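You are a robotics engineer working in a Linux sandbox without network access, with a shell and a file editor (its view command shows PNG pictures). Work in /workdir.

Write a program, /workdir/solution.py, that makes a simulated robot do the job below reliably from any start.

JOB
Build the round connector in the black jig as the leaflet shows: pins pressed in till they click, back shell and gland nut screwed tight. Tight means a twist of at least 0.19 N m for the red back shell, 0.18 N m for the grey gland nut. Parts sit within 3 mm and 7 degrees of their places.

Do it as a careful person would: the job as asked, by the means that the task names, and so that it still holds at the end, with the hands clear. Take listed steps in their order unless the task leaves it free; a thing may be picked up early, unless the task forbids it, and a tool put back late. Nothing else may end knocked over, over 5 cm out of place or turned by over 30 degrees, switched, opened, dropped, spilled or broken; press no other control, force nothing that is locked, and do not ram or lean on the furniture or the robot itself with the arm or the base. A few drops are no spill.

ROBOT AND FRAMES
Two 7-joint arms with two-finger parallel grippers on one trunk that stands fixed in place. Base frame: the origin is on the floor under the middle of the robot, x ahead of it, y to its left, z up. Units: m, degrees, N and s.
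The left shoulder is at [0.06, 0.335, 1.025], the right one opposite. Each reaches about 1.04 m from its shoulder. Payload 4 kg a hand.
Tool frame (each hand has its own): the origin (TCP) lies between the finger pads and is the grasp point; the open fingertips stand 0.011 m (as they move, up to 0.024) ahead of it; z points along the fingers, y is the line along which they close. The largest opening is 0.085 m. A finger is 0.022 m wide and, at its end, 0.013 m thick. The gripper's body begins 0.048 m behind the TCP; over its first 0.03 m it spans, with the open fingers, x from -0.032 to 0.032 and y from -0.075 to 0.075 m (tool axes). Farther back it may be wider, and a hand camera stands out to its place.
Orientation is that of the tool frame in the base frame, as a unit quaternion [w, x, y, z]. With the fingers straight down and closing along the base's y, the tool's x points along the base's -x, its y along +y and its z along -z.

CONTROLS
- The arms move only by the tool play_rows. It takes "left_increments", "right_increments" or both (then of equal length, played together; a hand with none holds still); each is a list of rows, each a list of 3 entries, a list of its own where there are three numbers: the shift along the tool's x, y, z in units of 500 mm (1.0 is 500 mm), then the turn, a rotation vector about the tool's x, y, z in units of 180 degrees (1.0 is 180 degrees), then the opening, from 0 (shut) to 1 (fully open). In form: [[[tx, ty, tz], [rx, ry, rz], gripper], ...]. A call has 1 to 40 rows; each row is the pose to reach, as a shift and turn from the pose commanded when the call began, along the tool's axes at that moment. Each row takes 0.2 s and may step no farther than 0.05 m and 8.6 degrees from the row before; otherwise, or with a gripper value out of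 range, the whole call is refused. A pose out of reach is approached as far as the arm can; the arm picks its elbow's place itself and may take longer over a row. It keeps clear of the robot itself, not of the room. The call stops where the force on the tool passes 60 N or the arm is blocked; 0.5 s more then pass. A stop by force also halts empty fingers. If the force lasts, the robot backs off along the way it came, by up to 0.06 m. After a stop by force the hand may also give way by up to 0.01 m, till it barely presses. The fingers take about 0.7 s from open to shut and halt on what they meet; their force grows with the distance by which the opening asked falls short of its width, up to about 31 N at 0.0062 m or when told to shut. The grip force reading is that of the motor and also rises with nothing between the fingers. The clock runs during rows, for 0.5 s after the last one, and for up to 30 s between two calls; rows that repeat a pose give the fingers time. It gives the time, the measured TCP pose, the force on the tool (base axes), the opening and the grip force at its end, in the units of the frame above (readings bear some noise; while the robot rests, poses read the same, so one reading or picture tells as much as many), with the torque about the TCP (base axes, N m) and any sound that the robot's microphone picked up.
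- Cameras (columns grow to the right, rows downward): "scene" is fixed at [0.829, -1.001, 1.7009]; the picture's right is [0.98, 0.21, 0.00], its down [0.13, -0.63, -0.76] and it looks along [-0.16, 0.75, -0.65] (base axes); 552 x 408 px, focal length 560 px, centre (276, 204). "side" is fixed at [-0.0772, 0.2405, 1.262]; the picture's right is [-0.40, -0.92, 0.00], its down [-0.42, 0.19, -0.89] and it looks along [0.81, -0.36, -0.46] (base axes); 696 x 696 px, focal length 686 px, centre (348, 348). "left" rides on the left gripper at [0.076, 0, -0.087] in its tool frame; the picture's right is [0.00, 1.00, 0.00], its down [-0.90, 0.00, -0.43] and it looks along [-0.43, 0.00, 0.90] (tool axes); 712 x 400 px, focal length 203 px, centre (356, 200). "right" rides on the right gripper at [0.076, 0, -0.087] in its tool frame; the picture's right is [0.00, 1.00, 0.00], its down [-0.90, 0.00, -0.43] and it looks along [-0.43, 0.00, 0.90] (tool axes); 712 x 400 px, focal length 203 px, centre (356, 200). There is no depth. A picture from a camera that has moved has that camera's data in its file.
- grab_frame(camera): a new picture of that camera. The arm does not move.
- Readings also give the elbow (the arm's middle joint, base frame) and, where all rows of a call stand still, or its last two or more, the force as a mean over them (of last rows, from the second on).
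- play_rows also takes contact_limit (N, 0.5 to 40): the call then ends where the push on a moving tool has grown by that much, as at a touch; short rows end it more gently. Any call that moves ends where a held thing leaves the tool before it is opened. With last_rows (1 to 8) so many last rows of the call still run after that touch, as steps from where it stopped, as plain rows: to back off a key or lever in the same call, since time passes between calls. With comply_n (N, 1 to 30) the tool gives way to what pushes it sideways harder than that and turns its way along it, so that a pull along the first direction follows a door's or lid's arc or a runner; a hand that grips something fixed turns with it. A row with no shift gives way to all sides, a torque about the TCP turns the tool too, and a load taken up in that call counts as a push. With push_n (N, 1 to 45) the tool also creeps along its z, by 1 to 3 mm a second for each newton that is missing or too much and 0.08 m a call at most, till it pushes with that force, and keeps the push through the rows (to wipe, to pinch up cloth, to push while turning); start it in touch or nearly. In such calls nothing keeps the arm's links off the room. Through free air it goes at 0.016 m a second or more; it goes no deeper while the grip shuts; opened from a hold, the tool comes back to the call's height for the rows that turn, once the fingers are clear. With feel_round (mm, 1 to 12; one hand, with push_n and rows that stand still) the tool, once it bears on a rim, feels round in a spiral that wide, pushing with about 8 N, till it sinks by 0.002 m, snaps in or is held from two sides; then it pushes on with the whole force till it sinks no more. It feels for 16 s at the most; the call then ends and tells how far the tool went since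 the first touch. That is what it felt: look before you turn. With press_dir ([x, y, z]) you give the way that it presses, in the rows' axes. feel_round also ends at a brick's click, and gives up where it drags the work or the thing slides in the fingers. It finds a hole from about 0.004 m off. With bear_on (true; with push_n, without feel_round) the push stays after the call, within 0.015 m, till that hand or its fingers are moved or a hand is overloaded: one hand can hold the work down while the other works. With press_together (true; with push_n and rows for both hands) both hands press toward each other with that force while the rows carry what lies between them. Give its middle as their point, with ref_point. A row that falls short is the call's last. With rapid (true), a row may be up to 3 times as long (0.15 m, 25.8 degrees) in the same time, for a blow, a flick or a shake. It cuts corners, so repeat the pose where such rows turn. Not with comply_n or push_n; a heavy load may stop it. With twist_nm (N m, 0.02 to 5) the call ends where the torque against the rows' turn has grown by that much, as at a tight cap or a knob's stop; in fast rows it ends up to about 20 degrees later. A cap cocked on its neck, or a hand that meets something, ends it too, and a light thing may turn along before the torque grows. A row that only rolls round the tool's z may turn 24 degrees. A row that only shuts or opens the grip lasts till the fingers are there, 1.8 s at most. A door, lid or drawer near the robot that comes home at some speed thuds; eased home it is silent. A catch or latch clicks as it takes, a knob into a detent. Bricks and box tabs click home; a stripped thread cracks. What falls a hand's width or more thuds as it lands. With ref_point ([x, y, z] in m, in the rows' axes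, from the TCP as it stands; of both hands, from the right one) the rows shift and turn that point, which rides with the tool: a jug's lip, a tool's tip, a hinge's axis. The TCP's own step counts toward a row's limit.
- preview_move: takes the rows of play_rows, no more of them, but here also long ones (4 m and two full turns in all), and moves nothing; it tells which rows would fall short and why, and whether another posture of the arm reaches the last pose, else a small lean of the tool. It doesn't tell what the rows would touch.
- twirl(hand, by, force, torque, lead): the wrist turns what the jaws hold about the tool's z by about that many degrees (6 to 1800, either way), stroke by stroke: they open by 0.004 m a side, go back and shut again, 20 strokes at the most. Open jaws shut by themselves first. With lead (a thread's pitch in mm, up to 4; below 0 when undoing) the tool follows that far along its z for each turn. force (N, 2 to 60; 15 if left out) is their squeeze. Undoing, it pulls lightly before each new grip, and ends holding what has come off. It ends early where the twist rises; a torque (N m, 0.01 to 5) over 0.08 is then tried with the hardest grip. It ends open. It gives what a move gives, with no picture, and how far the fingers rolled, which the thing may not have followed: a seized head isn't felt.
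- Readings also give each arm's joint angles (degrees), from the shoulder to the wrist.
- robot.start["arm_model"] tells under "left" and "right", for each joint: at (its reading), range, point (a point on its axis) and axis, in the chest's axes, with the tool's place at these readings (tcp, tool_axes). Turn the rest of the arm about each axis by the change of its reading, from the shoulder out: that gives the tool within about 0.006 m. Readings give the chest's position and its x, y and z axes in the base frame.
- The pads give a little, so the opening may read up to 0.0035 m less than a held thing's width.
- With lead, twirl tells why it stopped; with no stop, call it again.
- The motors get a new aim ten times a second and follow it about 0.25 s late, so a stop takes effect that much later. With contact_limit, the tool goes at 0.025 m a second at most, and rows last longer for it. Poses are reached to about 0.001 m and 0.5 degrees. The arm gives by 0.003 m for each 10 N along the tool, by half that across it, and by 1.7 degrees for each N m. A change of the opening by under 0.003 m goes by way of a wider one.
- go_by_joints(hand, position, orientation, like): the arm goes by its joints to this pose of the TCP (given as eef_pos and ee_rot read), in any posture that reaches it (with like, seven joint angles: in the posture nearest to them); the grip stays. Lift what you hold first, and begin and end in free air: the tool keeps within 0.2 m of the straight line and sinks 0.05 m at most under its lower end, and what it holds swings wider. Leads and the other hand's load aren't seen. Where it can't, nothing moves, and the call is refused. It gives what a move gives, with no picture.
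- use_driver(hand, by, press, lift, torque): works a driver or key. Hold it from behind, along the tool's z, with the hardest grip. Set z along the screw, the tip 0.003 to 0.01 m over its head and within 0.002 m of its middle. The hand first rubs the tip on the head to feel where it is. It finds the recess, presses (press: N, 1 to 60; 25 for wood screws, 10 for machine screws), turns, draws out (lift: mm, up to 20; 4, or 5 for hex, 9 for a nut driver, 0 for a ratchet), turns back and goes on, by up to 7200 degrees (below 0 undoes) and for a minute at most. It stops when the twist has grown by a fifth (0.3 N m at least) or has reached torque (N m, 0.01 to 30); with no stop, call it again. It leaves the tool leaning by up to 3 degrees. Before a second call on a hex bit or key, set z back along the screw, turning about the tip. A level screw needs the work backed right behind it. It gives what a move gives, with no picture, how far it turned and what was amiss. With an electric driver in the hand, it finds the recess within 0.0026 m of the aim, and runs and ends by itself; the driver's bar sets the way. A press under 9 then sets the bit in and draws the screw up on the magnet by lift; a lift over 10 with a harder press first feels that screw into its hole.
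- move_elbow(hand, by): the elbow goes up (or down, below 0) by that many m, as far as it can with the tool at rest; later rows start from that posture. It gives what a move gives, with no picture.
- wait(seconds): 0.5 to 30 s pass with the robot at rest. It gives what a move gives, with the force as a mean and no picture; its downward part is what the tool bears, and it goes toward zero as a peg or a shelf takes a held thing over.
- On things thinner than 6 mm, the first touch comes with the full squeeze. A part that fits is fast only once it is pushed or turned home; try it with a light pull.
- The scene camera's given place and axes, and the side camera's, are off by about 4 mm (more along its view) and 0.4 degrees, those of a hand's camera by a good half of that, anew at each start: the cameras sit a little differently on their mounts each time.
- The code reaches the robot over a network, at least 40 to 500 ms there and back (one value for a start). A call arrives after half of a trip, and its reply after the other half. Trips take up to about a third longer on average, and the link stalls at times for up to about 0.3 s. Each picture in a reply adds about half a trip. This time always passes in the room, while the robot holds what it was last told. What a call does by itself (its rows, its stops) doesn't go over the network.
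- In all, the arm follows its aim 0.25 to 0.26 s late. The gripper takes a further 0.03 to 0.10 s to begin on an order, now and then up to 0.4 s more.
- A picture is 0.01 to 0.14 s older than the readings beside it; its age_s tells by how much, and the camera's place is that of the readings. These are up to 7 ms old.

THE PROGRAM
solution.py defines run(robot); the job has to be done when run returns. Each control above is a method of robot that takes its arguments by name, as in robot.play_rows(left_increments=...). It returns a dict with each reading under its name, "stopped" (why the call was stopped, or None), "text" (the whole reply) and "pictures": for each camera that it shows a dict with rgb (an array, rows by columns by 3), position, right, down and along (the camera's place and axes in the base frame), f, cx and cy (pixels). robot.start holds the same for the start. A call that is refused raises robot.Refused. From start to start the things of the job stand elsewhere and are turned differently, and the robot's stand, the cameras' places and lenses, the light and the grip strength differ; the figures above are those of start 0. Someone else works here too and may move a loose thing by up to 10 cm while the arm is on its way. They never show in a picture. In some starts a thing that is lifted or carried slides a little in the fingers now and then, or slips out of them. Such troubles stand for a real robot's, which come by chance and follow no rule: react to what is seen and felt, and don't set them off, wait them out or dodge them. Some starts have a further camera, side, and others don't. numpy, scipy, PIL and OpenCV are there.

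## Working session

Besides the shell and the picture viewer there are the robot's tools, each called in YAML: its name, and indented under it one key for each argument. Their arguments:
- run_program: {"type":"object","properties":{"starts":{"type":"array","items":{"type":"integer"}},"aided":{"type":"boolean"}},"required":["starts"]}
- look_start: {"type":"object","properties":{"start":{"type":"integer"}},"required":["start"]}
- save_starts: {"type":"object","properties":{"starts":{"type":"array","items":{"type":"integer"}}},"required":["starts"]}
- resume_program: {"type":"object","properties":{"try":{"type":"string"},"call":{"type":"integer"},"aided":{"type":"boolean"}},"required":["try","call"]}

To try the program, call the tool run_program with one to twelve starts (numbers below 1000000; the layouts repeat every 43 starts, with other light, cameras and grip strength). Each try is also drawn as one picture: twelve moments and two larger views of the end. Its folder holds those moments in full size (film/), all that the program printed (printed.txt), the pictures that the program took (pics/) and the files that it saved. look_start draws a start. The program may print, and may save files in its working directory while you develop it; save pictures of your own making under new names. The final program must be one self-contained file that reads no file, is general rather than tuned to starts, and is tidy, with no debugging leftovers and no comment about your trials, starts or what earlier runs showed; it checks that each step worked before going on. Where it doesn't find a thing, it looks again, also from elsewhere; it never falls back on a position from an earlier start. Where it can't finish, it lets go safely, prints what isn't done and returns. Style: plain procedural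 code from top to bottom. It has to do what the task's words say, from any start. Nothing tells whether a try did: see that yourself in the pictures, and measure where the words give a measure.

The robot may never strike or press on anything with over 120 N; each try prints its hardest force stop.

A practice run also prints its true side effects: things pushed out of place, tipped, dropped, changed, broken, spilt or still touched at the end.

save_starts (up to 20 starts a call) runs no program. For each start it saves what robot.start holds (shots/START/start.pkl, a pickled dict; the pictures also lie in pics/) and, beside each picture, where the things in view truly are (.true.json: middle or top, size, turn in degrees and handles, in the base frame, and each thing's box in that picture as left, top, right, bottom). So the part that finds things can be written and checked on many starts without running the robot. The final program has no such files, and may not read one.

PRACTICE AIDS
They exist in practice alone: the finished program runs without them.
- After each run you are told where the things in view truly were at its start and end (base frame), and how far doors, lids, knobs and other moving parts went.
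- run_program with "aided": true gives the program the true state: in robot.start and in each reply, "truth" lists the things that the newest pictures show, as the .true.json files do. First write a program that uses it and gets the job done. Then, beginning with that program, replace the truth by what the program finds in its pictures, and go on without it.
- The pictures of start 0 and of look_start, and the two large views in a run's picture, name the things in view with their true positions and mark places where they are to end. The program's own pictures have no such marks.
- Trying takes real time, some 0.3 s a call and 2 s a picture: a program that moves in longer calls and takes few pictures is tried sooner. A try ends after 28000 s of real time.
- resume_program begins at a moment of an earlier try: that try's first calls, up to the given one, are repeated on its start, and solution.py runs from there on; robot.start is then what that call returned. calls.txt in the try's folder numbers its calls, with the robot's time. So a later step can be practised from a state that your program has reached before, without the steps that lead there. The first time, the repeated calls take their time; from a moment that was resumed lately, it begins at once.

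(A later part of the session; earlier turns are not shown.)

```bash
cd /workdir && wc -l src/*.py && cat build.py && cat src/a_head.py src/b_parts.py
```

```text
  104 src/a_head.py
  139 src/b_parts.py
  201 src/c_see.py
  166 src/d_fit.py
  289 src/e_move.py
  138 src/f_find.py
  271 src/g_hand.py
  344 src/h_mend.py
  218 src/i_job.py
 1870 total
"""build.py [exp.py [statefile]] : final if no args"""
import sys,glob,base64,zlib,re
code=''.join(open(f).read()+'\n' for f in sorted(glob.glob('/workdir/src/[a-z]_*.py'))).rstrip()+'\n'
if len(sys.argv)>1:
    code+=open('/workdir/dev_hooks.py').read()
    if len(sys.argv)>2:
        code+=f"\nSTATE={base64.b64encode(zlib.compress(open(sys.argv[2],'rb').read())).decode()!r}\nCALL={int(re.findall(r'state_([0-9]+)',sys.argv[2])[0])}\n"
    code+='\n'+open(sys.argv[1]).read()
compile(code,'solution.py','exec')
open('/workdir/solution.py','w').write(code)
"""Build the round connector in the black jig, in the order of the leaflet.

Every part is found in the pictures, measured closely with a hand camera, picked up,
measured again in the hand, set into its place by feel and checked before the next one.
Units are m, degrees and N. A pose is a 4 x 4 matrix; a part's frame has its origin in the
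middle of its foot and z up.
"""
import cv2
import numpy as np
from scipy.ndimage import gaussian_filter, gaussian_filter1d
from scipy.spatial.transform import Rotation

HANDS = ("left", "right")
UP = np.array([0.0, 0.0, 1.0])
S = {}  # what the program knows of the robot and the bench


class Trouble(Exception):
    """A step did not work."""


# ---------------------------------------------------------------- poses

def frame(p=(0, 0, 0), R=None):
    T = np.eye(4)
    T[:3, 3] = p
    if R is not None:
        T[:3, :3] = R
    return T


def turn(axis, angle):
    return Rotation.from_euler(axis, angle, degrees=True).as_matrix()


def upright(p, yaw):
    return frame(p, turn("z", yaw))


def tool_pose(p, yaw, lean=0.0):
    """Fingers down, turned by yaw; lean swings the camera's side of the hand upward."""
    return frame(p, turn("z", yaw) @ np.diag([-1.0, 1.0, -1.0]) @ turn("y", lean))


def shifted(T, d):
    return frame(T[:3, 3] + np.asarray(d, float), T[:3, :3])


def nudged(T, v):
    """T after a shift v[:3] and a turn v[3:] (radians), both in its own axes."""
    return T @ frame(v[:3], Rotation.from_rotvec(v[3:6]).as_matrix())


def carry(T, X):
    return X @ T[:3, :3].T + T[:3, 3]


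def heading(T):
    """Yaw of a part or of the tool, read from its y axis."""
    return np.degrees(np.arctan2(-T[0, 1], T[1, 1]))


def leaning(T):
    """The tool's lean, as tool_pose takes it."""
    return np.degrees(np.arctan2(T[2, 0], -T[2, 2]))


def tilt_of(pose):
    """How far a part is from standing upright."""
    return np.degrees(np.arccos(np.clip(pose[2, 2], -1, 1)))


def wrap(angle, period=360.0):
    return (angle + period / 2) % period - period / 2


def along(angle):
    return np.array([np.cos(np.radians(angle)), np.sin(np.radians(angle)), 0.0])


def bearing(d):
    return np.degrees(np.arctan2(d[1], d[0]))


def apart(A, B):
    """Level distance between two poses."""
    return float(np.linalg.norm(A[:2, 3] - B[:2, 3]))


# ---------------------------------------------------------------- the hand

CAMERA_AXES = np.array([[0.0, -0.9027, -0.4303], [1.0, 0.0, 0.0], [0.0, -0.4303, 0.9027]])
CAMERA = frame((0.0757, 0.0, -0.087), Rotation.from_matrix(CAMERA_AXES).as_matrix())
FULL_OPENING = 0.085


def fingertip(width):
    """How far the fingertips stand ahead of the TCP at this opening."""
    return np.sqrt(0.0575 ** 2 - (width / 2 - 0.0055) ** 2) - 0.0331


def box_corners(xs, ys, zs):
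    return np.array([(x, y, z) for x in xs for y in ys for z in zs])


# ---------------------------------------------------------------- the parts

# Colour steps, seen going from outside an edge to inside it; ANY takes a step of any kind.
LIGHT, RED, WARM, GREEN, ANY = np.array([(.3, .5, .2), (1, 0, 0), (.7, 0, -.7), (-.7, .7, 0), (0, 0, 0)])
HOLES = [0.0145 * along(90 + 72 * k) for k in range(5)]  # the first takes the earth pin
FLANGE = [(.0298, -.0298), (.0298, .0298), (-.0298, .0298), (-.0298, -.018), (-.018, -.0298)]


def edge(points, tangents, step):
    return np.column_stack([points, tangents, np.tile(step, (len(points), 1))])


def arc(r, z, step, centre=(0, 0), start=0, end=360, n=32):
    angles = start + (np.arange(n) + 0.5) / n * (end - start)
    points = [(centre[0], centre[1], z) + r * along(a) for a in angles]
    return edge(points, [along(a + 90) for a in angles], step)


def line(p, q, step, n=14):
    p, d = np.array(p, float), np.subtract(q, p)
    return edge(p + np.outer((np.arange(n) + 0.5) / n, d), np.tile(d / np.linalg.norm(d), (n, 1)), step)


def polygon(corners, z, step, gap, spacing=0.004):
    """The sides of a level polygon, leaving a gap at each corner."""
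    corners = np.array([(x, y, z) for x, y in corners])
    sides = []
    for p, q in zip(corners, np.roll(corners, -1, axis=0)):
        length = np.linalg.norm(q - p)
        trim = (q - p) * gap / length
        sides.append(line(p + trim, q - trim, step, max(6, int(length / spacing))))
    return np.vstack(sides)


def belt(r, z, slope, step, phase):
    """Points round a thing at this height, with the normals of its surface."""
    outward = np.array([along(a) for a in phase + np.arange(0, 360, 6)])
    return edge(r * outward + z * UP, np.cos(slope) * outward + np.sin(slope) * UP, step)


def wall(r, bottom, top, step, n=10):
    return [belt(r, z, 0, step, 0) for z in np.linspace(bottom + 0.002, top - 0.002, n)]


def dome(r, z, across, up, step):
    """A rounded edge that runs from radius r at height z that far in and up."""
    return [belt(r - across * (1 - np.cos(a)), z + up * np.sin(a), np.arctan2(across * np.sin(a), up * np.cos(a)), step, 3 * k)
            for k, a in enumerate(np.linspace(0.1, 1.2, 9))]


# The sharp edges that a hand camera sees on each kind of thing.
EDGES = {
    "jig": [polygon([(.046, -.046), (.046, .046), (-.046, .046), (-.046, -.046)], .030, -LIGHT, .007),
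            arc(.0045, .031, WARM, (-.035, -.035))],
    "shell": [polygon(FLANGE, .026, ANY, .002), arc(.002, .026, WARM, (-.0214, -.0214), n=20),
              arc(.023, .0378, -LIGHT, start=-55, end=235, n=20), arc(.025, .0378, ANY, n=20)]
             + [arc(.002, .026, -LIGHT, (x * .0242, y * .0242), n=16) for x, y in ((1, 1), (1, -1), (-1, 1))],
    "insert": [arc(.0226, .026, RED, start=-55, end=235), line((-.01, -.019, .026), (.01, -.019, .026), RED, 8),
               arc(.00715, .026, GREEN, HOLES[0], n=20), arc(.00415, .0255, -RED, HOLES[0], n=14)]
              + [arc(.0033, .0255, -RED, hole, n=14) for hole in HOLES[1:]],
    "earth": [arc(.0052, .0655, ANY, n=24), arc(.0022, .066, ANY, n=12), arc(.0054, .046, GREEN, n=20),
              arc(.0037, .003, ANY, n=16)],
    "brass": [arc(.0044, .063, WARM, n=24), arc(.0023, .063, -RED, n=12), arc(.0047, .043, ANY, n=20),
              arc(.003, .0025, ANY, n=16)],
    "spacer": [arc(.0225, .012, LIGHT)] + [arc(.0062, .012, -LIGHT, hole, n=16) for hole in HOLES],
    "back": [arc(.0296, .050, WARM), arc(.0114, .0753, -RED), arc(.015, .0753, RED)],
    "seal": [arc(.0109, .022, ANY), arc(.0062, .022, -LIGHT, n=20), arc(.0109, .0008, -LIGHT)],
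    "ring": [arc(.0149, .0115, WARM), arc(.0112, .0115, -WARM), arc(.0149, 0, WARM)],
    "nut": [arc(.0081, .0262, ANY), arc(.0207, 0, ANY)],
}
EDGES = {kind: np.vstack(edges) for kind, edges in EDGES.items()}

# The round sides, whose outline depends on where the camera is.
SIDES = {
    "earth": wall(.0037, .002, .046, ANY, 6) + wall(.0054, .046, .066, GREEN),
    "brass": wall(.003, .002, .043, ANY, 6) + wall(.0047, .043, .063, WARM),
    "back": wall(.0292, 0, .050, WARM),
    "seal": wall(.011, 0, .022, -LIGHT),
    "nut": wall(.0207, 0, .017, ANY, 6) + dome(.0207, .017, .0095, .0113, ANY),
}
SIDES = {kind: np.vstack(sides) for kind, sides in SIDES.items()}

# What a fallen part may show besides: the edges of its underside, and more of its sides.
UNDERSIDES = {
    "shell": [polygon(FLANGE, .020, ANY, .002), arc(.025, 0, LIGHT), arc(.022, 0, -LIGHT)],
    "insert": [arc(.0226, 0, RED, start=-55, end=235), line((-.01, -.019, 0), (.01, -.019, 0), RED, 8),
               arc(.004, .0005, -RED, HOLES[0], n=14)] + [arc(.0033, .0005, -RED, hole, n=14) for hole in HOLES[1:]],
    "spacer": [arc(.0225, 0, LIGHT)] + [arc(.0062, 0, -LIGHT, hole, n=16) for hole in HOLES],
    "back": [arc(.0292, 0, WARM), arc(.026, 0, -RED)],
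    "seal": [arc(.0062, 0, -LIGHT, n=20)],
    "ring": [arc(.0112, 0, -WARM)],
    "nut": [arc(.016, 0, -LIGHT)],
}
FLANKS = {
    "shell": wall(.025, 0, .020, ANY, 5) + wall(.025, .026, .038, ANY, 3),
    "insert": wall(.0225, 0, .026, RED),
    "spacer": wall(.0225, 0, .012, WARM, 5),
    "back": wall(.015, .064, .076, WARM, 4),
    "ring": wall(.0149, 0, .0115, WARM, 5),
}

# Each kind as a stack of cylinders: radius, bottom and top.
BODIES = {
    "jig": [(.046, 0, .030)],
    "shell": [(.025, 0, .0378), (.030, .020, .026)],
    "insert": [(.019, 0, .0255)],
    "earth": [(.0037, 0, .046), (.0052, .046, .0655)],
    "brass": [(.003, 0, .043), (.0046, .043, .063)],
    "slab": [(.2, 0, .049)],  # the rack, as it hides its pins
    "spacer": [(.0225, 0, .012)],
    "back": [(.029, 0, .050), (.015, .050, .0753)],
    "seal": [(.0108, 0, .022)],
    "ring": [(.0149, 0, .0115)],
    "nut": [(.0205, 0, .018), (.014, .018, .026)],
}

for kind in set(EDGES) - {"jig"}:
    EDGES["fallen " + kind] = np.vstack([EDGES[kind]] + UNDERSIDES.get(kind, []))
    SIDES["fallen " + kind] = np.vstack([SIDES.get(kind, np.empty((0, 9)))] + FLANKS.get(kind, []))
    BODIES["fallen " + kind] = BODIES[kind]

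# The turn after which a thing looks the same again; round things are left out.
PERIOD = {"jig": 360, "shell": 360, "insert": 360, "spacer": 72}


def kind_of(name):
    return name.split()[0]


def height_of(kind):
    return max(top for _, _, top in BODIES[kind])


def heights(kind, pose):
    """The heights of the lowest and the highest point of a part."""
    ends = [pose[2, 3] + z * pose[2, 2] + side * r * np.hypot(pose[2, 0], pose[2, 1])
            for r, bottom, top in BODIES[kind] for z in (bottom, top) for side in (1, -1)]
    return min(ends), max(ends)
```

```bash
cd /workdir && cat src/i_job.py
```

```text
# ---------------------------------------------------------------- the job

ORDER = ("shell", "insert", *RACKED, "spacer", "back", "seal", "ring", "nut")
SEATED = (0.0007, 0.0007, 0.0005, 0.5, 0.5, 2.0)


def approach(name, sought):
    """Bring a hand over a standing part, looking and choosing afresh until it is right. Returns None if the part is gone."""
    hand = None
    for attempt in range(5):
        hand, T, fetch = choose_grasp(name, hand)
        ready = shifted(T, ready_height(name) * UP)
        if attempt and hand == S["busy"] and close_to(tool(hand), ready, 0.03, 50 if attempt > 1 else 20):
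            return hand, T, fetch
        use(hand)
        S["opening"][hand] = max(GRIPS[kind_of(name)][0] + SPARE, 0.05)
        travel(hand, ready)
        view = snap(hand)
        seen = look_for(name, view)
        notice_moves(view)
        if not (seen or sought):
            return None
    raise Trouble("no steady sight of the %s" % name)


def take(name):
    """Get the part into the building hand, from wherever it is."""
    sought = False
    for _ in range(6):
        if stands(name):
            grasp = approach(name, sought)
            sought = not grasp
        elif tilt_of(S["things"][name]) < 12:
            hand, T, fetch = choose_grasp(name)
            use(hand)
            S["opening"][hand] = GRIPS[kind_of(name)][0] + SPARE
            travel(hand, shifted(T, ready_height(name) * UP))
            grasp = hand, T, name not in RACKED
        elif name in RACKED and pick_fallen_pin(name):
            return
        else:
            turn_over(name)
            continue
        if not grasp:
            search(name)
            continue
        hand, T, fetch = grasp
        reach_for(hand, name, T, GRIPS[kind_of(name)][0])
        grip(hand, name, GRIPS[kind_of(name)][0])
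        look_at_held()
        if not fetch:
            return
        set_down(hand, name, np.eye(4))
        S["things"][name] = upright(np.r_[S["things"][name][:2, 3], S["bench"]], heading(S["things"][name]))
    raise Trouble("the %s could not be taken" % name)


def line_up(hand, name):
    """Carry the held part to just above its seat. Returns the tool's pose with the part seated."""
    above = (ENTRY[kind_of(name)] + 0.0025) * UP
    for attempt in range(3):
        T = best_place(hand, name, S["held"]["pose"], tool(hand))[1]
        if T is None:
            raise Trouble("the %s cannot be turned to its seat" % name)
        if attempt == 2 or attempt and close_to(tool(hand), shifted(T, above + 0.012 * UP), 0.02, 8):
            break
        travel(hand, shifted(T, above + 0.012 * UP))
        look_at_held()
    glide(hand, [shifted(T, above + 0.004 * UP)], stride=0.01, rest=1)
    settle(hand, shifted(T, above + 0.004 * UP), 0.0005, S["held"]["pose"][:3, 3])
    return T


def set_in(hand, name):
    """Lower the held part into its seat, feeling for the opening if it catches on a rim."""
    kind = kind_of(name)
    for attempt in range(3):
        T = line_up(hand, name)
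        short = THREAD.get(kind, 0)
        if name in RACKED:
            short = seat_of(name)[2, 3] + height_of(kind) + 0.002 - lowest_corner(T, S["held"]["width"])
        T = shifted(T, short * UP)
        lower(hand, shifted(T, (name not in RACKED) * -0.006 * UP), 5)
        for push, near in (({"push_n": 8}, 0.0015), ({"push_n": 10, "feel_round": 4 + attempt}, 0.005), (None, 0.005)):
            check_grip()
            if tool(hand)[2, 3] - T[2, 3] < near and apart(tool(hand), T) < 0.007:
                return
            if push:
                stay(hand, 6, press_dir=(-UP @ T[:3, :3]).tolist(), **push)
        rise(hand, T[2, 3] - short + ENTRY[kind] + 0.012 - tool(hand)[2, 3])
    raise Trouble("the %s does not go into its seat" % name)


def press_home(hand, name):
    """Press a part down with the fingertips until it is at its height; a pin is to click."""
    for force in (8, 16, 25):
        T = touch_top(hand, name, 0.018)
        stay(hand, 5, push_n=force)
        proud = tool(hand)[2, 3] - T[2, 3]
        rise(hand, 0.018 - proud)
        if abs(proud) < 0.002 and (name not in RACKED or "snap" in S["heard"] or force == 25):
            return
        if proud < -0.003:
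            break
    raise Trouble("the %s does not press home" % name)


def screw_down(hand, name):
    """Turn a part that stands on its thread until it holds the twist."""
    for _ in range(5):
        reply = ask("twirl", hand=hand, by=1440, lead=PITCH[name], torque=TWIST)
        S["opening"][hand] = min(reply[hand + "_width"], FULL_OPENING)
        if "torque asked" in (reply["stopped"] or "") and float(reply["fingers rolled"]) < 20:
            return
    raise Trouble("the %s does not come tight" % name)


def check_seated(hand, name):
    """Look at a part in its seat, if need be from several sides, and keep its measured pose."""
    kind, seat = kind_of(name), seat_of(name)
    spread = SEATED[:5] + (SEATED[5] if kind in PERIOD else 0.01,)
    for attempt in range(2):
        views = look_round(hand, carry(seat, height_of(kind) * UP)) if attempt else [snap(hand)]
        pose, quality = fit(kind, seat, views, spread, covers=covers(name, seat), reaches=(3, 2, 1.5, 1.5))
        if quality > 0.35 and abs(pose[2, 3] - seat[2, 3]) < 0.002 and colour_share(name, pose, views) > 0.35:
            S["things"][name] = upright(np.r_[pose[:2, 3], seat[2, 3]], heading(pose))
            return
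    raise Trouble("the %s does not sit right" % name)


def build(name):
    """Bring a part into its seat, make it fast and check it."""
    hand, kind = S["builder"], kind_of(name)
    if not in_seat(name):
        take(name)
        S["heard"] = ""
        set_in(hand, name)
        if name not in THREAD:
            let_go(hand, height_of(kind) + (tool(hand) @ S["held"]["pose"])[2, 3] - lowest_corner(tool(hand), 0) + 0.004)
    else:
        use(hand)
        T = direct_grasp(name, S["things"][name])[1]
        if T is None:
            raise Trouble("the %s is out of reach" % name)
        S["opening"][hand] = GRIPS[kind][0] + SPARE
        travel(hand, shifted(T, ready_height(name) * UP))
        if name in THREAD:
            reach_for(hand, name, T, GRIPS[kind][0])
    S["held"], S["things"][name] = None, seat_of(name)
    if kind in PRESSED:
        press_home(hand, name)
    if name in THREAD:
        screw_down(hand, name)
    if name not in RACKED:
        S["opening"][hand] = max(GRIPS[kind][0] + SPARE, 0.05)
        rise(hand, headroom(name, tool(hand)) + 0.025)
        check_seated(hand, name)


def build_with_care(name):
    """Build a part in. After a mishap find it again and start over."""
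    S["tried"] = []
    for attempt in range(8):
        if attempt:
            search(name)
        try:
            build(name)
            S["built"].append(name)
            return
        except Trouble as trouble:
            print("Trying again:", trouble)
            make_safe()
    raise Trouble("the %s could not be fitted" % name)


def choose_builder():
    def cost(hand):
        seat = S["things"]["jig"][:3, 3]
        spans = [np.linalg.norm(p + WRIST * UP - shoulder(hand)) for p in (seat + 0.06 * UP, seat + 0.18 * UP)]
        spans += [np.linalg.norm(S["things"][name][:3, 3] + (WRIST + 0.1) * UP - shoulder(hand)) for name in RACKED]
        loose = [np.linalg.norm(S["things"][name][:3, 3] + (WRIST + 0.05) * UP - shoulder(hand)) for name in LOOSE]
        beyond = np.maximum(0, np.abs(np.array(spans + loose) - 0.5) - 0.19)
        return beyond @ ([400] * 2 + [40] * 5 + [10] * 7) + 0.1 * spans[0]
    return min(HANDS, key=cost)


def begin(robot):
    S.update(robot=robot, now=robot.start, things={}, built=[], calibrated=[], tried=[], held=None, busy=None, heard="",
             opening={hand: FULL_OPENING for hand in HANDS},
             offsets={hand: [] for hand in HANDS}, mount={hand: np.zeros(6) for hand in HANDS})
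    views = [make_view(camera, picture, robot.start) for camera, picture in robot.start["pictures"].items()]
    S["bench"] = bench_height(views)
    for attempt in range(3):
        survey(views)
        hand = S["builder"] = choose_builder()
        close = calibrate(hand)
        if hand in S["calibrated"]:
            return survey(views + close)
        del S["things"]["jig"]
        views += [look_from(hand, S["outline"][0][:3, 3], roll, 0.3) for roll in (-60 - 30 * attempt, 60 + 30 * attempt)]
    raise Trouble("the jig was not found")


def run(robot):
    try:
        begin(robot)
        for name in ORDER:
            build_with_care(name)
        print("The connector is built.")
    except Trouble as trouble:
        print("Stopped, as %s. Not fitted: %s." % (trouble, ", ".join(name for name in ORDER if name not in S["built"])))
    try:
        if S["busy"]:
            make_safe()
            park(S["busy"])
    except Trouble as trouble:
        print("The hand could not be parked:", trouble)
```

```bash
cd /workdir && cat src/e_move.py src/g_hand.py
```

```text
# ---------------------------------------------------------------- the robot's controls

def ask(control, **arguments):
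    try:
        reply = getattr(S["robot"], control)(**arguments)
    except S["robot"].Refused as refusal:
        raise Trouble("the robot refused: %s" % refusal)
    if "left_eef_pos" in reply:
        S["now"] = reply
    S["heard"] += str(reply.get("heard", ""))
    return reply


def tool(hand):
    w, x, y, z = S["now"][hand + "_ee_rot"]
    return frame(S["now"][hand + "_eef_pos"], Rotation.from_quat([x, y, z, w]).as_matrix())


def snap(camera):
    return make_view(camera, ask("grab_frame", camera=camera)["pictures"][camera], S["now"])


def offset(A, B):
    """The shift (m) and the turn (degrees) that lead from A to B, in A's axes."""
    D = np.linalg.inv(A) @ B
    return D[:3, 3], Rotation.from_matrix(D[:3, :3]).as_rotvec(degrees=True)


def between(A, B, stride):
    shift, rotation = offset(A, B)
    n = int(max(np.linalg.norm(shift) / stride, np.linalg.norm(rotation) / 8.4)) + 1
    return [nudged(A, np.r_[shift, np.radians(rotation)] * k / n) for k in range(1, n + 1)]


def row(hand, shift, rotation):
    return [(shift / 0.5).tolist(), (rotation / 180).tolist(), S["opening"][hand] / FULL_OPENING]


def glide(hand, poses, stride=0.048, rest=0, **options):
    """Lead the tool straight from pose to pose. Returns why it stopped, or None."""
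    while poses:
        here = tool(hand)
        poses = [T for A, B in zip([here] + poses, poses) for T in between(A, B, stride)]
        moves = [offset(here, T) for T in poses]
        n = 1
        while n < min(len(moves), 40 - rest) and np.linalg.norm(moves[n][1] - moves[n - 1][1]) < 8.5:
            n += 1
        poses = poses[n:]
        rows = [row(hand, *move) for move in moves[:n]]
        rows += rows[-1:] * (0 if poses else rest)
        stopped = ask("play_rows", **{hand + "_increments": rows}, **options)["stopped"]
        if stopped:
            return stopped
    return None


def stay(hand, count, **options):
    return ask("play_rows", **{hand + "_increments": [row(hand, np.zeros(3), np.zeros(3))] * count}, **options)


def set_opening(hand, width):
    """Open or shut the fingers; returns the opening that they reach."""
    S["opening"][hand] = float(np.clip(width, 0, FULL_OPENING))
    return stay(hand, 2)[hand + "_width"]


def settle(hand, T, within=0.0004, point=(0, 0, 0)):
    """Correct the tool's pose until this point of it is where T puts it."""
    for _ in range(4):
        here = tool(hand)
        miss = np.linalg.norm(carry(here, np.array(point)) - carry(T, np.array(point)))
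        if miss < within and np.linalg.norm(offset(here, T)[1]) < 1000 * within:
            break
        glide(hand, [T], stride=0.02, rest=1)


# ---------------------------------------------------------------- reach and room

UPPER_ARM, FOREARM, WRIST = 0.421, 0.315, 0.3095  # the last from the middle of the wrist to the TCP
NEAREST, FARTHEST = 0.262, 0.730  # of the wrist from the shoulder
SIDE = {"left": 1, "right": -1}
BLOCKS = {"jig": [(.046, .046, .031), (.068, .010, .006)], "shell": [(.030, .030, .026)], "rack": [(.085, .022, .050)]}


def shoulder(hand):
    return np.array(S["now"]["chest position"]) + (0.06, 0.335 * SIDE[hand], 0)


def arm_line(hand, T):
    return T[:3, 3] - WRIST * T[:3, 2] - shoulder(hand)


def wrist_roll(hand, T):
    """How far the tool's yaw is from the middle of the wrist's range."""
    return wrap(heading(T) - bearing(arm_line(hand, T)) - 168 * SIDE[hand])


def strain(hand, T):
    """0 for an easy pose, more near the arm's limits, infinite beyond them. The elbow is taken to be up."""
    d = arm_line(hand, T)
    length = np.linalg.norm(d)
    if not NEAREST - 0.001 < length < FARTHEST + 0.001:
        return np.inf
    dip = np.arccos((FOREARM ** 2 + length ** 2 - UPPER_ARM ** 2) / (2 * FOREARM * length)) - np.arcsin(d[2] / length)
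    R = (turn("z", bearing(d)) @ turn("y", np.degrees(dip) + 90)).T @ T[:3, :3]
    swing, bend, roll = Rotation.from_matrix(R).as_euler("ZYZ", degrees=True)
    loads = np.array([(length - 0.69) / (FARTHEST - 0.69 + 0.001), (0.33 - length) / (0.33 - NEAREST + 0.001),
                      (abs(wrap(roll + 168 * SIDE[hand])) - 100) / 50, (abs(swing) - 80) / 40, (bend - 100) / 14, (22 - bend) / 12])
    return np.inf if loads.max() > 1 else float((np.maximum(loads, 0) ** 2).sum())


def within_reach(hand, T):
    """T moved level toward or away from the shoulder as far as the arm needs."""
    d = arm_line(hand, T)
    length = np.clip(np.linalg.norm(d), NEAREST, FARTHEST)
    return shifted(T, along(bearing(d)) * (np.sqrt(max(length ** 2 - d[2] ** 2, 0)) - np.hypot(d[0], d[1])))


def hand_balls(hand, T, width):
    """Balls (x, y, z, radius) that fill the hand and the forearm."""
    tip, y = fingertip(width), width / 2
    balls = [(0, 0, -0.11, 0.042), (0.082, 0, -0.096, 0.021), (0.057, -0.015, -0.151, 0.03), (0.057, 0.04, -0.151, 0.03)]
    balls += [(0, 0, -z, 0.048) for z in (0.16, 0.21, 0.26, WRIST)]
    for s in (1, -1):
        balls += [(x, s * (y + 0.007), tip - z, 0.008) for x in (-0.004, 0.004) for z in (0.007, 0.018, 0.030)]
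        balls += [(0, s * (y + 0.017), tip - 0.052, 0.019), (0, s * (0.046 + 0.2 * y), -0.075, 0.021), (0, s * 0.02, -0.068, 0.022)]
    balls = np.array(balls)
    balls[:, :3] = carry(T, balls[:, :3])
    d = arm_line(hand, T)
    forearm = [np.r_[shoulder(hand) + d * (1 - back / np.linalg.norm(d)), 0.05] for back in (0.08, 0.16)]
    return np.vstack([balls, forearm])


def part_balls(name, pose):
    """Balls that fill a part."""
    balls = []
    for r, bottom, top in BODIES[kind_of(name)]:
        r = 0.04 if name == "shell" and bottom else r
        size = min(r, (top - bottom) / 2, 0.008)
        for z in (bottom + size, top - size):
            balls += [np.r_[(r - size) * along(a) + z * UP, size + 0.001] for a in range(0, 360, 45)]
    balls = np.array(balls)
    balls[:, :3] = carry(pose, balls[:, :3])
    return balls


def gaps(X, skip=()):
    """How far these points are from the nearest thing on the bench."""
    found = [np.ones(X.shape[:-1])]
    for name, pose in S["things"].items():
        if name in skip:
            continue
        x, y, z = np.moveaxis(carry(np.linalg.inv(pose), X), -1, 0)
        if name == "leaflet":
            found += [np.max([np.abs(x) - 0.212, 0.5 * z - 0.866 * (y + 0.098), z - 0.266], axis=0), 0.16 - y]
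        outside = [(np.abs(x) - a, np.abs(y) - b, -0.01 - z, z - h) for a, b, h in BLOCKS.get(name, ())]
        outside += [(np.hypot(x, y) - r, bottom - z, z - top) for r, bottom, top in BODIES.get(kind_of(name), ())]
        found += [np.linalg.norm(np.maximum(d, 0), axis=0) + np.minimum(np.max(d, axis=0), 0) for d in outside]
    return np.min(found, axis=0)


def room(balls, skip=()):
    """The least gap between a set of balls and the things on the bench."""
    return (gaps(balls[..., :3], skip) - balls[..., 3]).min(-1)


def room_at(hand, T, lifts=0.0):
    """The least gap round the hand and what it holds, with the tool at T or that much higher."""
    balls, skip = hand_balls(hand, T, max(S["opening"][hand], S["now"][hand + "_width"])), ()
    if S["held"]:
        balls, skip = np.vstack([balls, part_balls(S["held"]["name"], T @ S["held"]["pose"])]), (S["held"]["name"],)
    balls = balls + np.multiply.outer(lifts, (0, 0, 1, 0))[..., None, :]
    return np.minimum(room(balls, skip), (balls[..., 2] - balls[..., 3]).min(-1) - S["bench"] + 0.005)


def crossing(hand, A, B, bow, rolled):
    """Poses from A, where the wrist has about that roll, to B. It rolls by way of the middle of its range, upright if need be."""
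    turned = (wrist_roll(hand, B) - rolled - wrap(wrist_roll(hand, A) - rolled)
              + bearing(arm_line(hand, B)) - bearing(arm_line(hand, A)))
    shift, leans = B[:3, 3] - A[:3, 3], np.array([leaning(A), leaning(B)])
    for knots, turns, dips in (((0, 1), (0, 1), leans), ((0, 0.25, 0.75, 1), (0, 0, 1, 1), (leans[0], 0, 0, leans[1]))):
        rates = np.hypot(np.diff(turns) * turned, np.diff(dips)) / np.diff(knots)
        n = int(max((np.linalg.norm(shift) + np.linalg.norm(bow)) / pace(), rates.max() / 7.8)) + 1
        way = [within_reach(hand, tool_pose(A[:3, 3] + t * shift + np.sin(np.pi * t) * bow,
                                            heading(A) + turned * np.interp(t, knots, turns), np.interp(t, knots, dips)))
               for t in np.linspace(0, 1, n + 1)]
        if np.abs(leans).max() < 10 or all(strain(hand, T) < np.inf for T in way):
            break
    return way


def pace():
    """The longest step of a row: what is held goes slowly."""
    return 0.02 if S["held"] else 0.044


def route(hand, goal):
    """A way to goal that keeps clear of everything known; a held part stays low, so that a fall does little."""
    here = tool(hand)
    far = apart(here, goal) > 0.03 or np.linalg.norm(offset(here, goal)[1]) > 20
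    wanted = 0.016 if far else min(0.01, room_at(hand, here), room_at(hand, goal)) - 0.001
    level = (min if S["held"] else max)(here[2, 3], goal[2, 3])
    ends = [shifted(T, min(level - T[2, 3], 0.1) * UP) for T in (here, goal)]
    lifts = np.r_[np.arange(0, 0.06, 0.005), np.arange(0.06, 0.25, 0.015)]
    ways = []
    for bow in (0, 0.04, -0.04, 0.08, -0.08) if apart(here, goal) > 0.08 else (0,):
        way = crossing(hand, *ends, bow * along(bearing(goal[:3, 3] - here[:3, 3]) + 90),
                       -SIDE[hand] * S["now"][hand + "_joint angles"][6])
        free = np.array([np.minimum.accumulate(room_at(hand, T, lifts)[::-1])[::-1] for T in way])
        needed = lifts[(free >= np.minimum(wanted, free[:, -1:])).argmax(1)]
        run = np.r_[0, np.cumsum([apart(A, B) + 0.003 for A, B in zip(way, way[1:])])]
        needed = (needed - 1.2 * np.maximum(0, np.abs(run[:, None] - run) - 1.1 * run[1])).max(1)
        gap = min(wanted, free[:, -1].min())
        ways.append((needed.mean() + 0.15 * abs(bow) - 20 * gap, gap,
                     [within_reach(hand, shifted(T, lift * UP)) for T, lift in zip(way, needed)]))
    _, gap, way = min(ways, key=lambda entry: entry[0])
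    if gap < min(wanted, 0):
        raise Trouble("there is no free way for the hand")
    return way + [within_reach(hand, shifted(goal, z * UP)) for z in np.arange(way[-1][2, 3] - goal[2, 3], 0, -pace())] + [goal]


def reachable(hand, goal, *further):
    """Whether there is a free way to goal, and the arm can follow it and then go on through the further poses."""
    try:
        way = route(hand, goal)
    except Trouble:
        return False
    for T in further:
        way += crossing(hand, way[-1], T, np.zeros(3), wrist_roll(hand, way[-1]))[1:]
    rows, last = [], np.zeros(3)
    for T in way[::-(len(way) // 40 + 1)][::-1]:
        shift, rotation = offset(tool(hand), T)
        long_way = rotation * (1 - 360 / max(np.linalg.norm(rotation), 1e-6))
        last = min(rotation, long_way, key=lambda option: np.linalg.norm(option - last))
        rows.append(row(hand, shift, last))
    return "fall short" not in ask("preview_move", **{hand + "_increments": rows})["text"]


def unwind(hand):
    """Bring the arm back to its usual posture, high over the bench."""
    glide(hand, [shifted(tool(hand), max(0, S["bench"] + 0.28 - tool(hand)[2, 3]) * UP)], stride=pace())
    direction = np.clip(bearing(tool(hand)[:3, 3] - shoulder(hand)), -45, 45)
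    for distance in (0.5, 0.42, 0.56, 0.34):
        T = tool_pose(shoulder(hand) + distance * along(direction) + 0.05 * UP, direction + 180)
        x, y, z, w = Rotation.from_matrix(T[:3, :3]).as_quat()
        try:
            ask("go_by_joints", hand=hand, position=T[:3, 3].tolist(), orientation=[w, x, y, z],
                like=[-direction, 20, 0, 85, 0, 75, 0])
            return
        except Trouble:
            continue


def travel(hand, goal, rest=2, within=0.006):
    """Go to goal through free air."""
    for attempt in range(3):
        if attempt == 2 or abs(S["now"][hand + "_joint angles"][4]) > 100 and S["now"][hand + "_joint angles"][5] < 0:
            unwind(hand)
        stopped = glide(hand, route(hand, goal), stride=pace() + 0.004, rest=rest)
        if stopped:
            raise Trouble("the arm was stopped on its way: " + stopped)
        if close_to(tool(hand), goal, within, 500 * within):
            return
    raise Trouble("the arm does not reach")


def close_to(A, B, distance, angle):
    shift, rotation = offset(A, B)
    return np.linalg.norm(shift) < distance and np.linalg.norm(rotation) < angle


def park(hand):
    """Take the hand up and aside."""
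    at = shoulder(hand) + 0.33 * along(50 * SIDE[hand]) + 0.03 * UP
    if np.linalg.norm(tool(hand)[:3, 3] - at) > 0.03:
        roll = np.clip(wrist_roll(hand, tool(hand)), -120, 120)
        travel(hand, tool_pose(at, (50 + 168) * SIDE[hand] + roll), rest=0, within=0.05)


def other(hand):
    return HANDS[hand == "left"]


def use(hand):
    """Make way for this hand."""
    if S["busy"] != hand:
        park(other(hand))
        S["busy"] = hand

# ---------------------------------------------------------------- picking up

# The width where the fingers grip, and the height of the fingertips above the foot.
GRIPS = {"shell": (.050, .028), "insert": (.045, .016), "earth": (.011, .054), "brass": (.010, .051),
         "spacer": (.045, .0025), "back": (.059, .025), "seal": (.022, .014), "ring": (.030, .0025), "nut": (.041, .006)}
# What a part goes on, and how far its foot ends above that thing's foot.
SEATS = {"shell": ("jig", .004), "insert": ("shell", .026), "earth": ("insert", -.020), "brass": ("insert", -.017),
         "spacer": ("insert", .026), "back": ("shell", .026), "seal": ("back", .064), "ring": ("seal", .012),
         "nut": ("ring", -.010)}
# How far above its seat a part can first touch, and where a thread begins.
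ENTRY = {"shell": .022, "insert": .012, "earth": .046, "brass": .043, "spacer": .020, "back": .046,
         "seal": .012, "ring": .010, "nut": .022}
THREAD = {"back": .0063, "nut": .0045}
PRESSED = ("insert", "earth", "brass", "seal", "ring")
PIN_HOLES = {"earth": 0, "brass 1": 1, "brass 2": 2, "brass 3": 3, "brass 4": 4}
PITCH = {"back": 2.0, "nut": 1.5}  # mm
TWIST = 0.32  # N m, well over the least that counts as tight
SPARE = 0.014  # of the opening over a part's width


def seat_of(name):
    """Where a part is to end, by the measured poses of what is built."""
    base, height = SEATS[kind_of(name)]
    below = S["things"][base] if base == "jig" or base in S["built"] else seat_of(base)
    return upright(below[:3, 3], heading(below)) @ frame(HOLES[PIN_HOLES.get(name, 0)] * (name in PIN_HOLES) + height * UP)


def outward(pin):
    """The direction from the connector's middle to this pin's hole."""
    return heading(seat_of(pin)) + bearing(HOLES[PIN_HOLES[pin]])


def grasp_pose(kind, part, yaw, lean):
    """The tool's pose for a standing part; a leaning finger takes it with its lowest corner."""
    width, low = GRIPS[kind]
    T = tool_pose((0, 0, 0), yaw, lean)
    corner = carry(part, low * UP) + along(yaw) * 0.011 * (1 - lean / 55)
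    return shifted(T, corner - carry(T, np.array([-0.011, 0, fingertip(width)])))


def trouble_at(hand, T, rise, width, skip):
    """How awkward it is to come down to T from that high above it; more so where that was tried before."""
    cost = max(strain(hand, T), strain(hand, shifted(T, rise * UP)))
    for share in (0.85, 0.7, 0.55, 0.4, 0.2) if abs(leaning(T)) > 20 else ():
        cost += 0.3 * ramp(abs(wrist_roll(hand, T)), 70, 130)
        if cost < np.inf and strain(hand, within_reach(hand, tool_pose(T[:3, 3], heading(T), share * leaning(T)))) > 1.5:
            cost = np.inf
    if cost < np.inf:
        gap = min(room(hand_balls(hand, shifted(T, k * rise * UP), width), skip) for k in (0, 1))
        cost += 2 * ramp(gap, 0.022, 0.004) ** 2 + 2000 * max(0, 0.004 - gap)
        cost += 2 * sum(apart(T, tried) < 0.015 and T[:3, 0] @ tried[:3, 0] > 0.96 for tried in S["tried"])
    return cost


def roll_between(hand, A, B):
    return abs(wrist_roll(hand, A) - wrist_roll(hand, B)) / 360


def best_place(hand, name, held, start):
    """The cost and the tool's pose of the best way to seat a part that is held like this."""
    kind = kind_of(name)
    seat, back = seat_of(name), np.linalg.inv(held)
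    skip = set(S["built"]) | {name, "jig"}
    options = [(np.inf, None)]
    for yaw in range(0, 360, PERIOD.get(kind, 15)):
        T = seat @ upright((0, 0, 0), yaw) @ back
        cost = trouble_at(hand, T, ENTRY[kind] + 0.005, GRIPS[kind][0] + SPARE, skip)
        if name in RACKED:
            cost += abs(wrap(heading(T) - outward(name), 180)) / 180
        options.append((cost + roll_between(hand, start, T), T))
    return min(options, key=lambda option: option[0])


def lowest_corner(T, width):
    return carry(T, box_corners((-0.011, 0.011), [0], [fingertip(width)]))[:, 2].min()


def headroom(name, T):
    """How far the tool has to rise from T for its fingers to clear this part."""
    return heights(kind_of(name), S["things"][name])[1] - lowest_corner(T, GRIPS[kind_of(name)][0])


def ready_height(name):
    """How far above its grasp the hand takes the last look at a standing part."""
    kind = kind_of(name)
    return 0.055 if name in RACKED else height_of(kind) - GRIPS[kind][1] + 0.025


def on_bench(name, pose):
    """Whether a part at this pose reaches down to the bench."""
    return heights(kind_of(name), pose)[0] < S["bench"] + 0.0045 and apart(pose, S["things"]["jig"]) > 0.02


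def touching(name):
    """This part and the things that it lies on or in."""
    pose = S["things"][name]
    if on_bench(name, pose) or name in RACKED and pose[2, 3] < S["bench"] + 0.01:
        return [name]
    balls = part_balls(name, pose)
    return [name] + [thing for thing in S["built"] + ["jig", "rack"] if room(balls, set(S["things"]) - {thing}) < 0.002]


def grasps(hand, name, part, leans):
    """The ways to take a standing part, cheapest first."""
    kind, skip = kind_of(name), touching(name)
    options = []
    for lean in leans:
        for yaw in range(0, 360, 15):
            T = grasp_pose(kind, part, yaw, lean)
            cost = trouble_at(hand, T, ready_height(name), GRIPS[kind][0] + SPARE, skip)
            if cost < np.inf and not (kind == "insert" and abs(wrap(yaw - heading(part), 180)) < 45):
                options.append((cost + lean / 25 + roll_between(hand, tool(hand), T), T))
    return sorted(options, key=lambda option: option[0])


def direct_grasp(name, part):
    """The cost and the pose of the best grasp from which the building hand can seat this part."""
    hand, kind = S["builder"], kind_of(name)
    best = (np.inf, None)
    for cost, T in grasps(hand, name, part, (0, 8, 16) if name in RACKED else (0,)):
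        if cost < best[0]:
            cost += best_place(hand, name, np.linalg.inv(T) @ part, T)[0]
            best = min(best, (cost, T), key=lambda option: option[0])
    return best


def choose_grasp(name, at_work=None):
    """Hand and pose for taking a part, and whether it has to be brought nearer first. A hand at work keeps it if it can."""
    part = S["things"][name]
    cost, T = direct_grasp(name, part)
    options = [(cost, S["builder"], T, False)]
    if (cost > 3.0 or at_work == other(S["builder"])) and name in LOOSE:
        for hand in HANDS:
            options += [(3.0 + cost + (hand != S["builder"]), hand, T, True)
                        for cost, T in grasps(hand, name, part, range(0, 51, 10))[:1]]
    cost, hand, T, fetch = min(options, key=lambda option: option[0] - 3 * (option[1] == at_work))
    if cost == np.inf:
        raise Trouble("the %s is out of reach" % name)
    return hand, T, fetch


def lower(hand, T, limit):
    """Go to T slowly, and stop at a touch. Tells whether something was touched."""
    return bool(glide(hand, [T], stride=0.005, contact_limit=limit))


def rise(hand, height, stride=0.02):
    glide(hand, [shifted(tool(hand), height * UP)], stride=stride, rest=1)


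def gripping():
    held = S["held"]
    return bool(held) and S["now"][held["hand"] + "_width"] > held["width"] - 0.004


def check_grip():
    if not gripping():
        raise Trouble("the %s slipped out of the fingers" % S["held"]["name"])


def reach_for(hand, name, T, width):
    """Lower the open fingers round a part that has just been measured, where it is that wide."""
    S["opening"][hand] = min(width + SPARE, FULL_OPENING)
    above = shifted(T, (headroom(name, T) + 0.006) * UP)
    glide(hand, [shifted(above, max(0, tool(hand)[2, 3] - above[2, 3]) * UP), above], stride=0.025, rest=1)
    settle(hand, above, 0.001)
    if lower(hand, T, 5) and tool(hand)[2, 3] - T[2, 3] > 0.002:
        raise Trouble("the fingers met something beside the %s" % name)
    settle(hand, T, 0.0005)


def grip(hand, name, width):
    """Shut the fingers on a part and lift it."""
    part = S["things"][name]
    found = set_opening(hand, 0)
    if not 0.8 * width - 0.002 < found < 1.1 * width + 0.002:
        raise Trouble("the fingers missed the %s" % name)
    back = np.linalg.inv(tool(hand))
    pads = carry(back @ part, UP * carry(np.linalg.inv(part) @ tool(hand), (fingertip(width) - 0.005) * UP)[2])
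    pivot = frame(pads * (1, 0, 1), back[:3, :3] @ part[:3, :3] @ turn("z", heading(np.linalg.inv(part) @ tool(hand))))
    S["held"] = {"name": name, "hand": hand, "width": found, "pivot": pivot, "home": part,
                 "pose": shifted(back @ part, (0, -pads[1], 0)), "spread": GRIPPED if tilt_of(part) < 0.5 else LOOSELY}
    rise(hand, 0.055 if name in RACKED and tilt_of(part) < 20 else 0.02)


GRIPPED = (0.0007, 0.0003, 0.0005, 0.3, 0.7, 1.0)
LOOSELY = (0.0012, 0.0004, 0.0012, 1.0, 3.0, 2.0)
SLID = (0.0008, 0.0004, 0.006, 0.6, 2.5, 2.0)


def in_hand(view):
    """The held part's pose by this view. It may have slid down between the fingers and tipped a little."""
    held = S["held"]
    kind = kind_of(held["name"])
    guess, pivot = view["tool"] @ held["pose"], view["tool"] @ held["pivot"]
    spin = np.r_[np.ones(5), 1.0 if kind in PERIOD else 0.001]
    pose, quality = fit(kind, guess, [view], held["spread"] * spin, pivot, reaches=(2.5, 2, 1.5))
    tipped = [pivot @ frame(R=turn("y", tip)) @ np.linalg.inv(pivot) @ guess for tip in (-4, -2, 0, 2, 4)]
    for start in scan(kind, tipped, np.outer(np.arange(-0.012, 0.0061, 0.0005), pivot[:3, 2]), [view])[:2]:
        slid, better = fit(kind, guess, [view], SLID * spin, pivot, start=start, reaches=(2.5, 2, 1.5))
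        if better > quality + 0.1 and abs(offset(guess, slid)[0][2]) > 0.0015:
            pose, quality = slid, better
    return pose, quality


def look_at_held():
    held = S["held"]
    check_grip()
    view = snap(held["hand"])
    pose, quality = in_hand(view)
    held["pose"] = np.linalg.inv(view["tool"]) @ pose
    return quality


def let_go(hand, clear):
    """Open the fingers and draw them up by that much."""
    held, S["held"] = S["held"], None
    S["things"][held["name"]] = tool(hand) @ held["pose"]
    set_opening(hand, held["width"] + SPARE)
    rise(hand, clear)


def resting(kind, R):
    """The pose of a part that is turned like this and rests on a level top, its middle over the origin."""
    pose = frame(-R @ UP * height_of(kind) / 2, R)
    return shifted(pose, -heights(kind, pose)[0] * UP)


def free_spots(hand, name, rest):
    """The tool's poses for laying the held part on the bench like rest, in easy reach: good ones, unlike each other."""
    kind, back, width = kind_of(name), rest @ np.linalg.inv(S["held"]["pose"]), S["held"]["width"]
    X = floor_plan(S["outline"][0][:2, 3], (0.5, 0.5), 0.025)["points"].reshape(-1, 3) + S["bench"] * UP
    gap = np.minimum(gaps(X + 0.005 * UP, (name,)), inside_bench(X) - 0.04) - max(width, height_of(kind)) / 2
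    arm = X + (WRIST + 0.05) * UP - shoulder(S["builder"])
    lying = np.sin(np.radians(tilt_of(rest)))
    costs = (4 * ramp(gap, 0.07 + 0.05 * lying, 0.0) ** 2 + 40 * np.maximum(0, np.abs(np.linalg.norm(arm, axis=1) - 0.53) - 0.13)
             + np.linalg.norm(X - S["things"]["jig"][:3, 3], axis=1) + np.linalg.norm(X - tool(hand)[:3, 3], axis=1))
    options, least = [], 12.0
    for k in np.argsort(costs):
        if gap[k] > 0.006 and costs[k] < least + 1.5:
            for place in (upright(X[k], yaw) for yaw in range(0, 360, 20)):
                T = place @ back
                cost = (costs[k] + trouble_at(hand, T, 0.04, width + SPARE, (name,)) + roll_between(hand, tool(hand), T)
                        + 1.5 * ((place @ rest)[:3, 2] @ along(bearing(arm[k]))) ** 2)
                options, least = options + [(cost, T)], min(least, cost)
    chosen = []
    for cost, T in sorted(options, key=lambda option: option[0]):
        if cost < least + 5 and len(chosen) < 12 and not any(close_to(T, known, 0.08, 30) for known in chosen):
            chosen.append(T)
    return chosen


def lay(hand, T, height):
    """Carry the held part to that height above this pose of the tool, and let it down until it bears."""
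    name, place = S["held"]["name"], T @ S["held"]["pose"]
    travel(hand, shifted(T, height * UP))
    check_grip()
    lower(hand, shifted(T, -0.012 * UP), 3)
    let_go(hand, height_of(kind_of(name)) + 0.01)
    S["things"][name] = place


def set_down(hand, name, rest):
    """Lay the held part on a free spot of the bench."""
    for T in free_spots(hand, name, rest):
        height = 0.012 + max(0, S["bench"] - lowest_corner(T, S["held"]["width"]))
        if reachable(hand, shifted(T, height * UP)):
            S["tried"].append(T)
            return lay(hand, T, height)
    raise Trouble("there is no free spot for the %s" % name)
```

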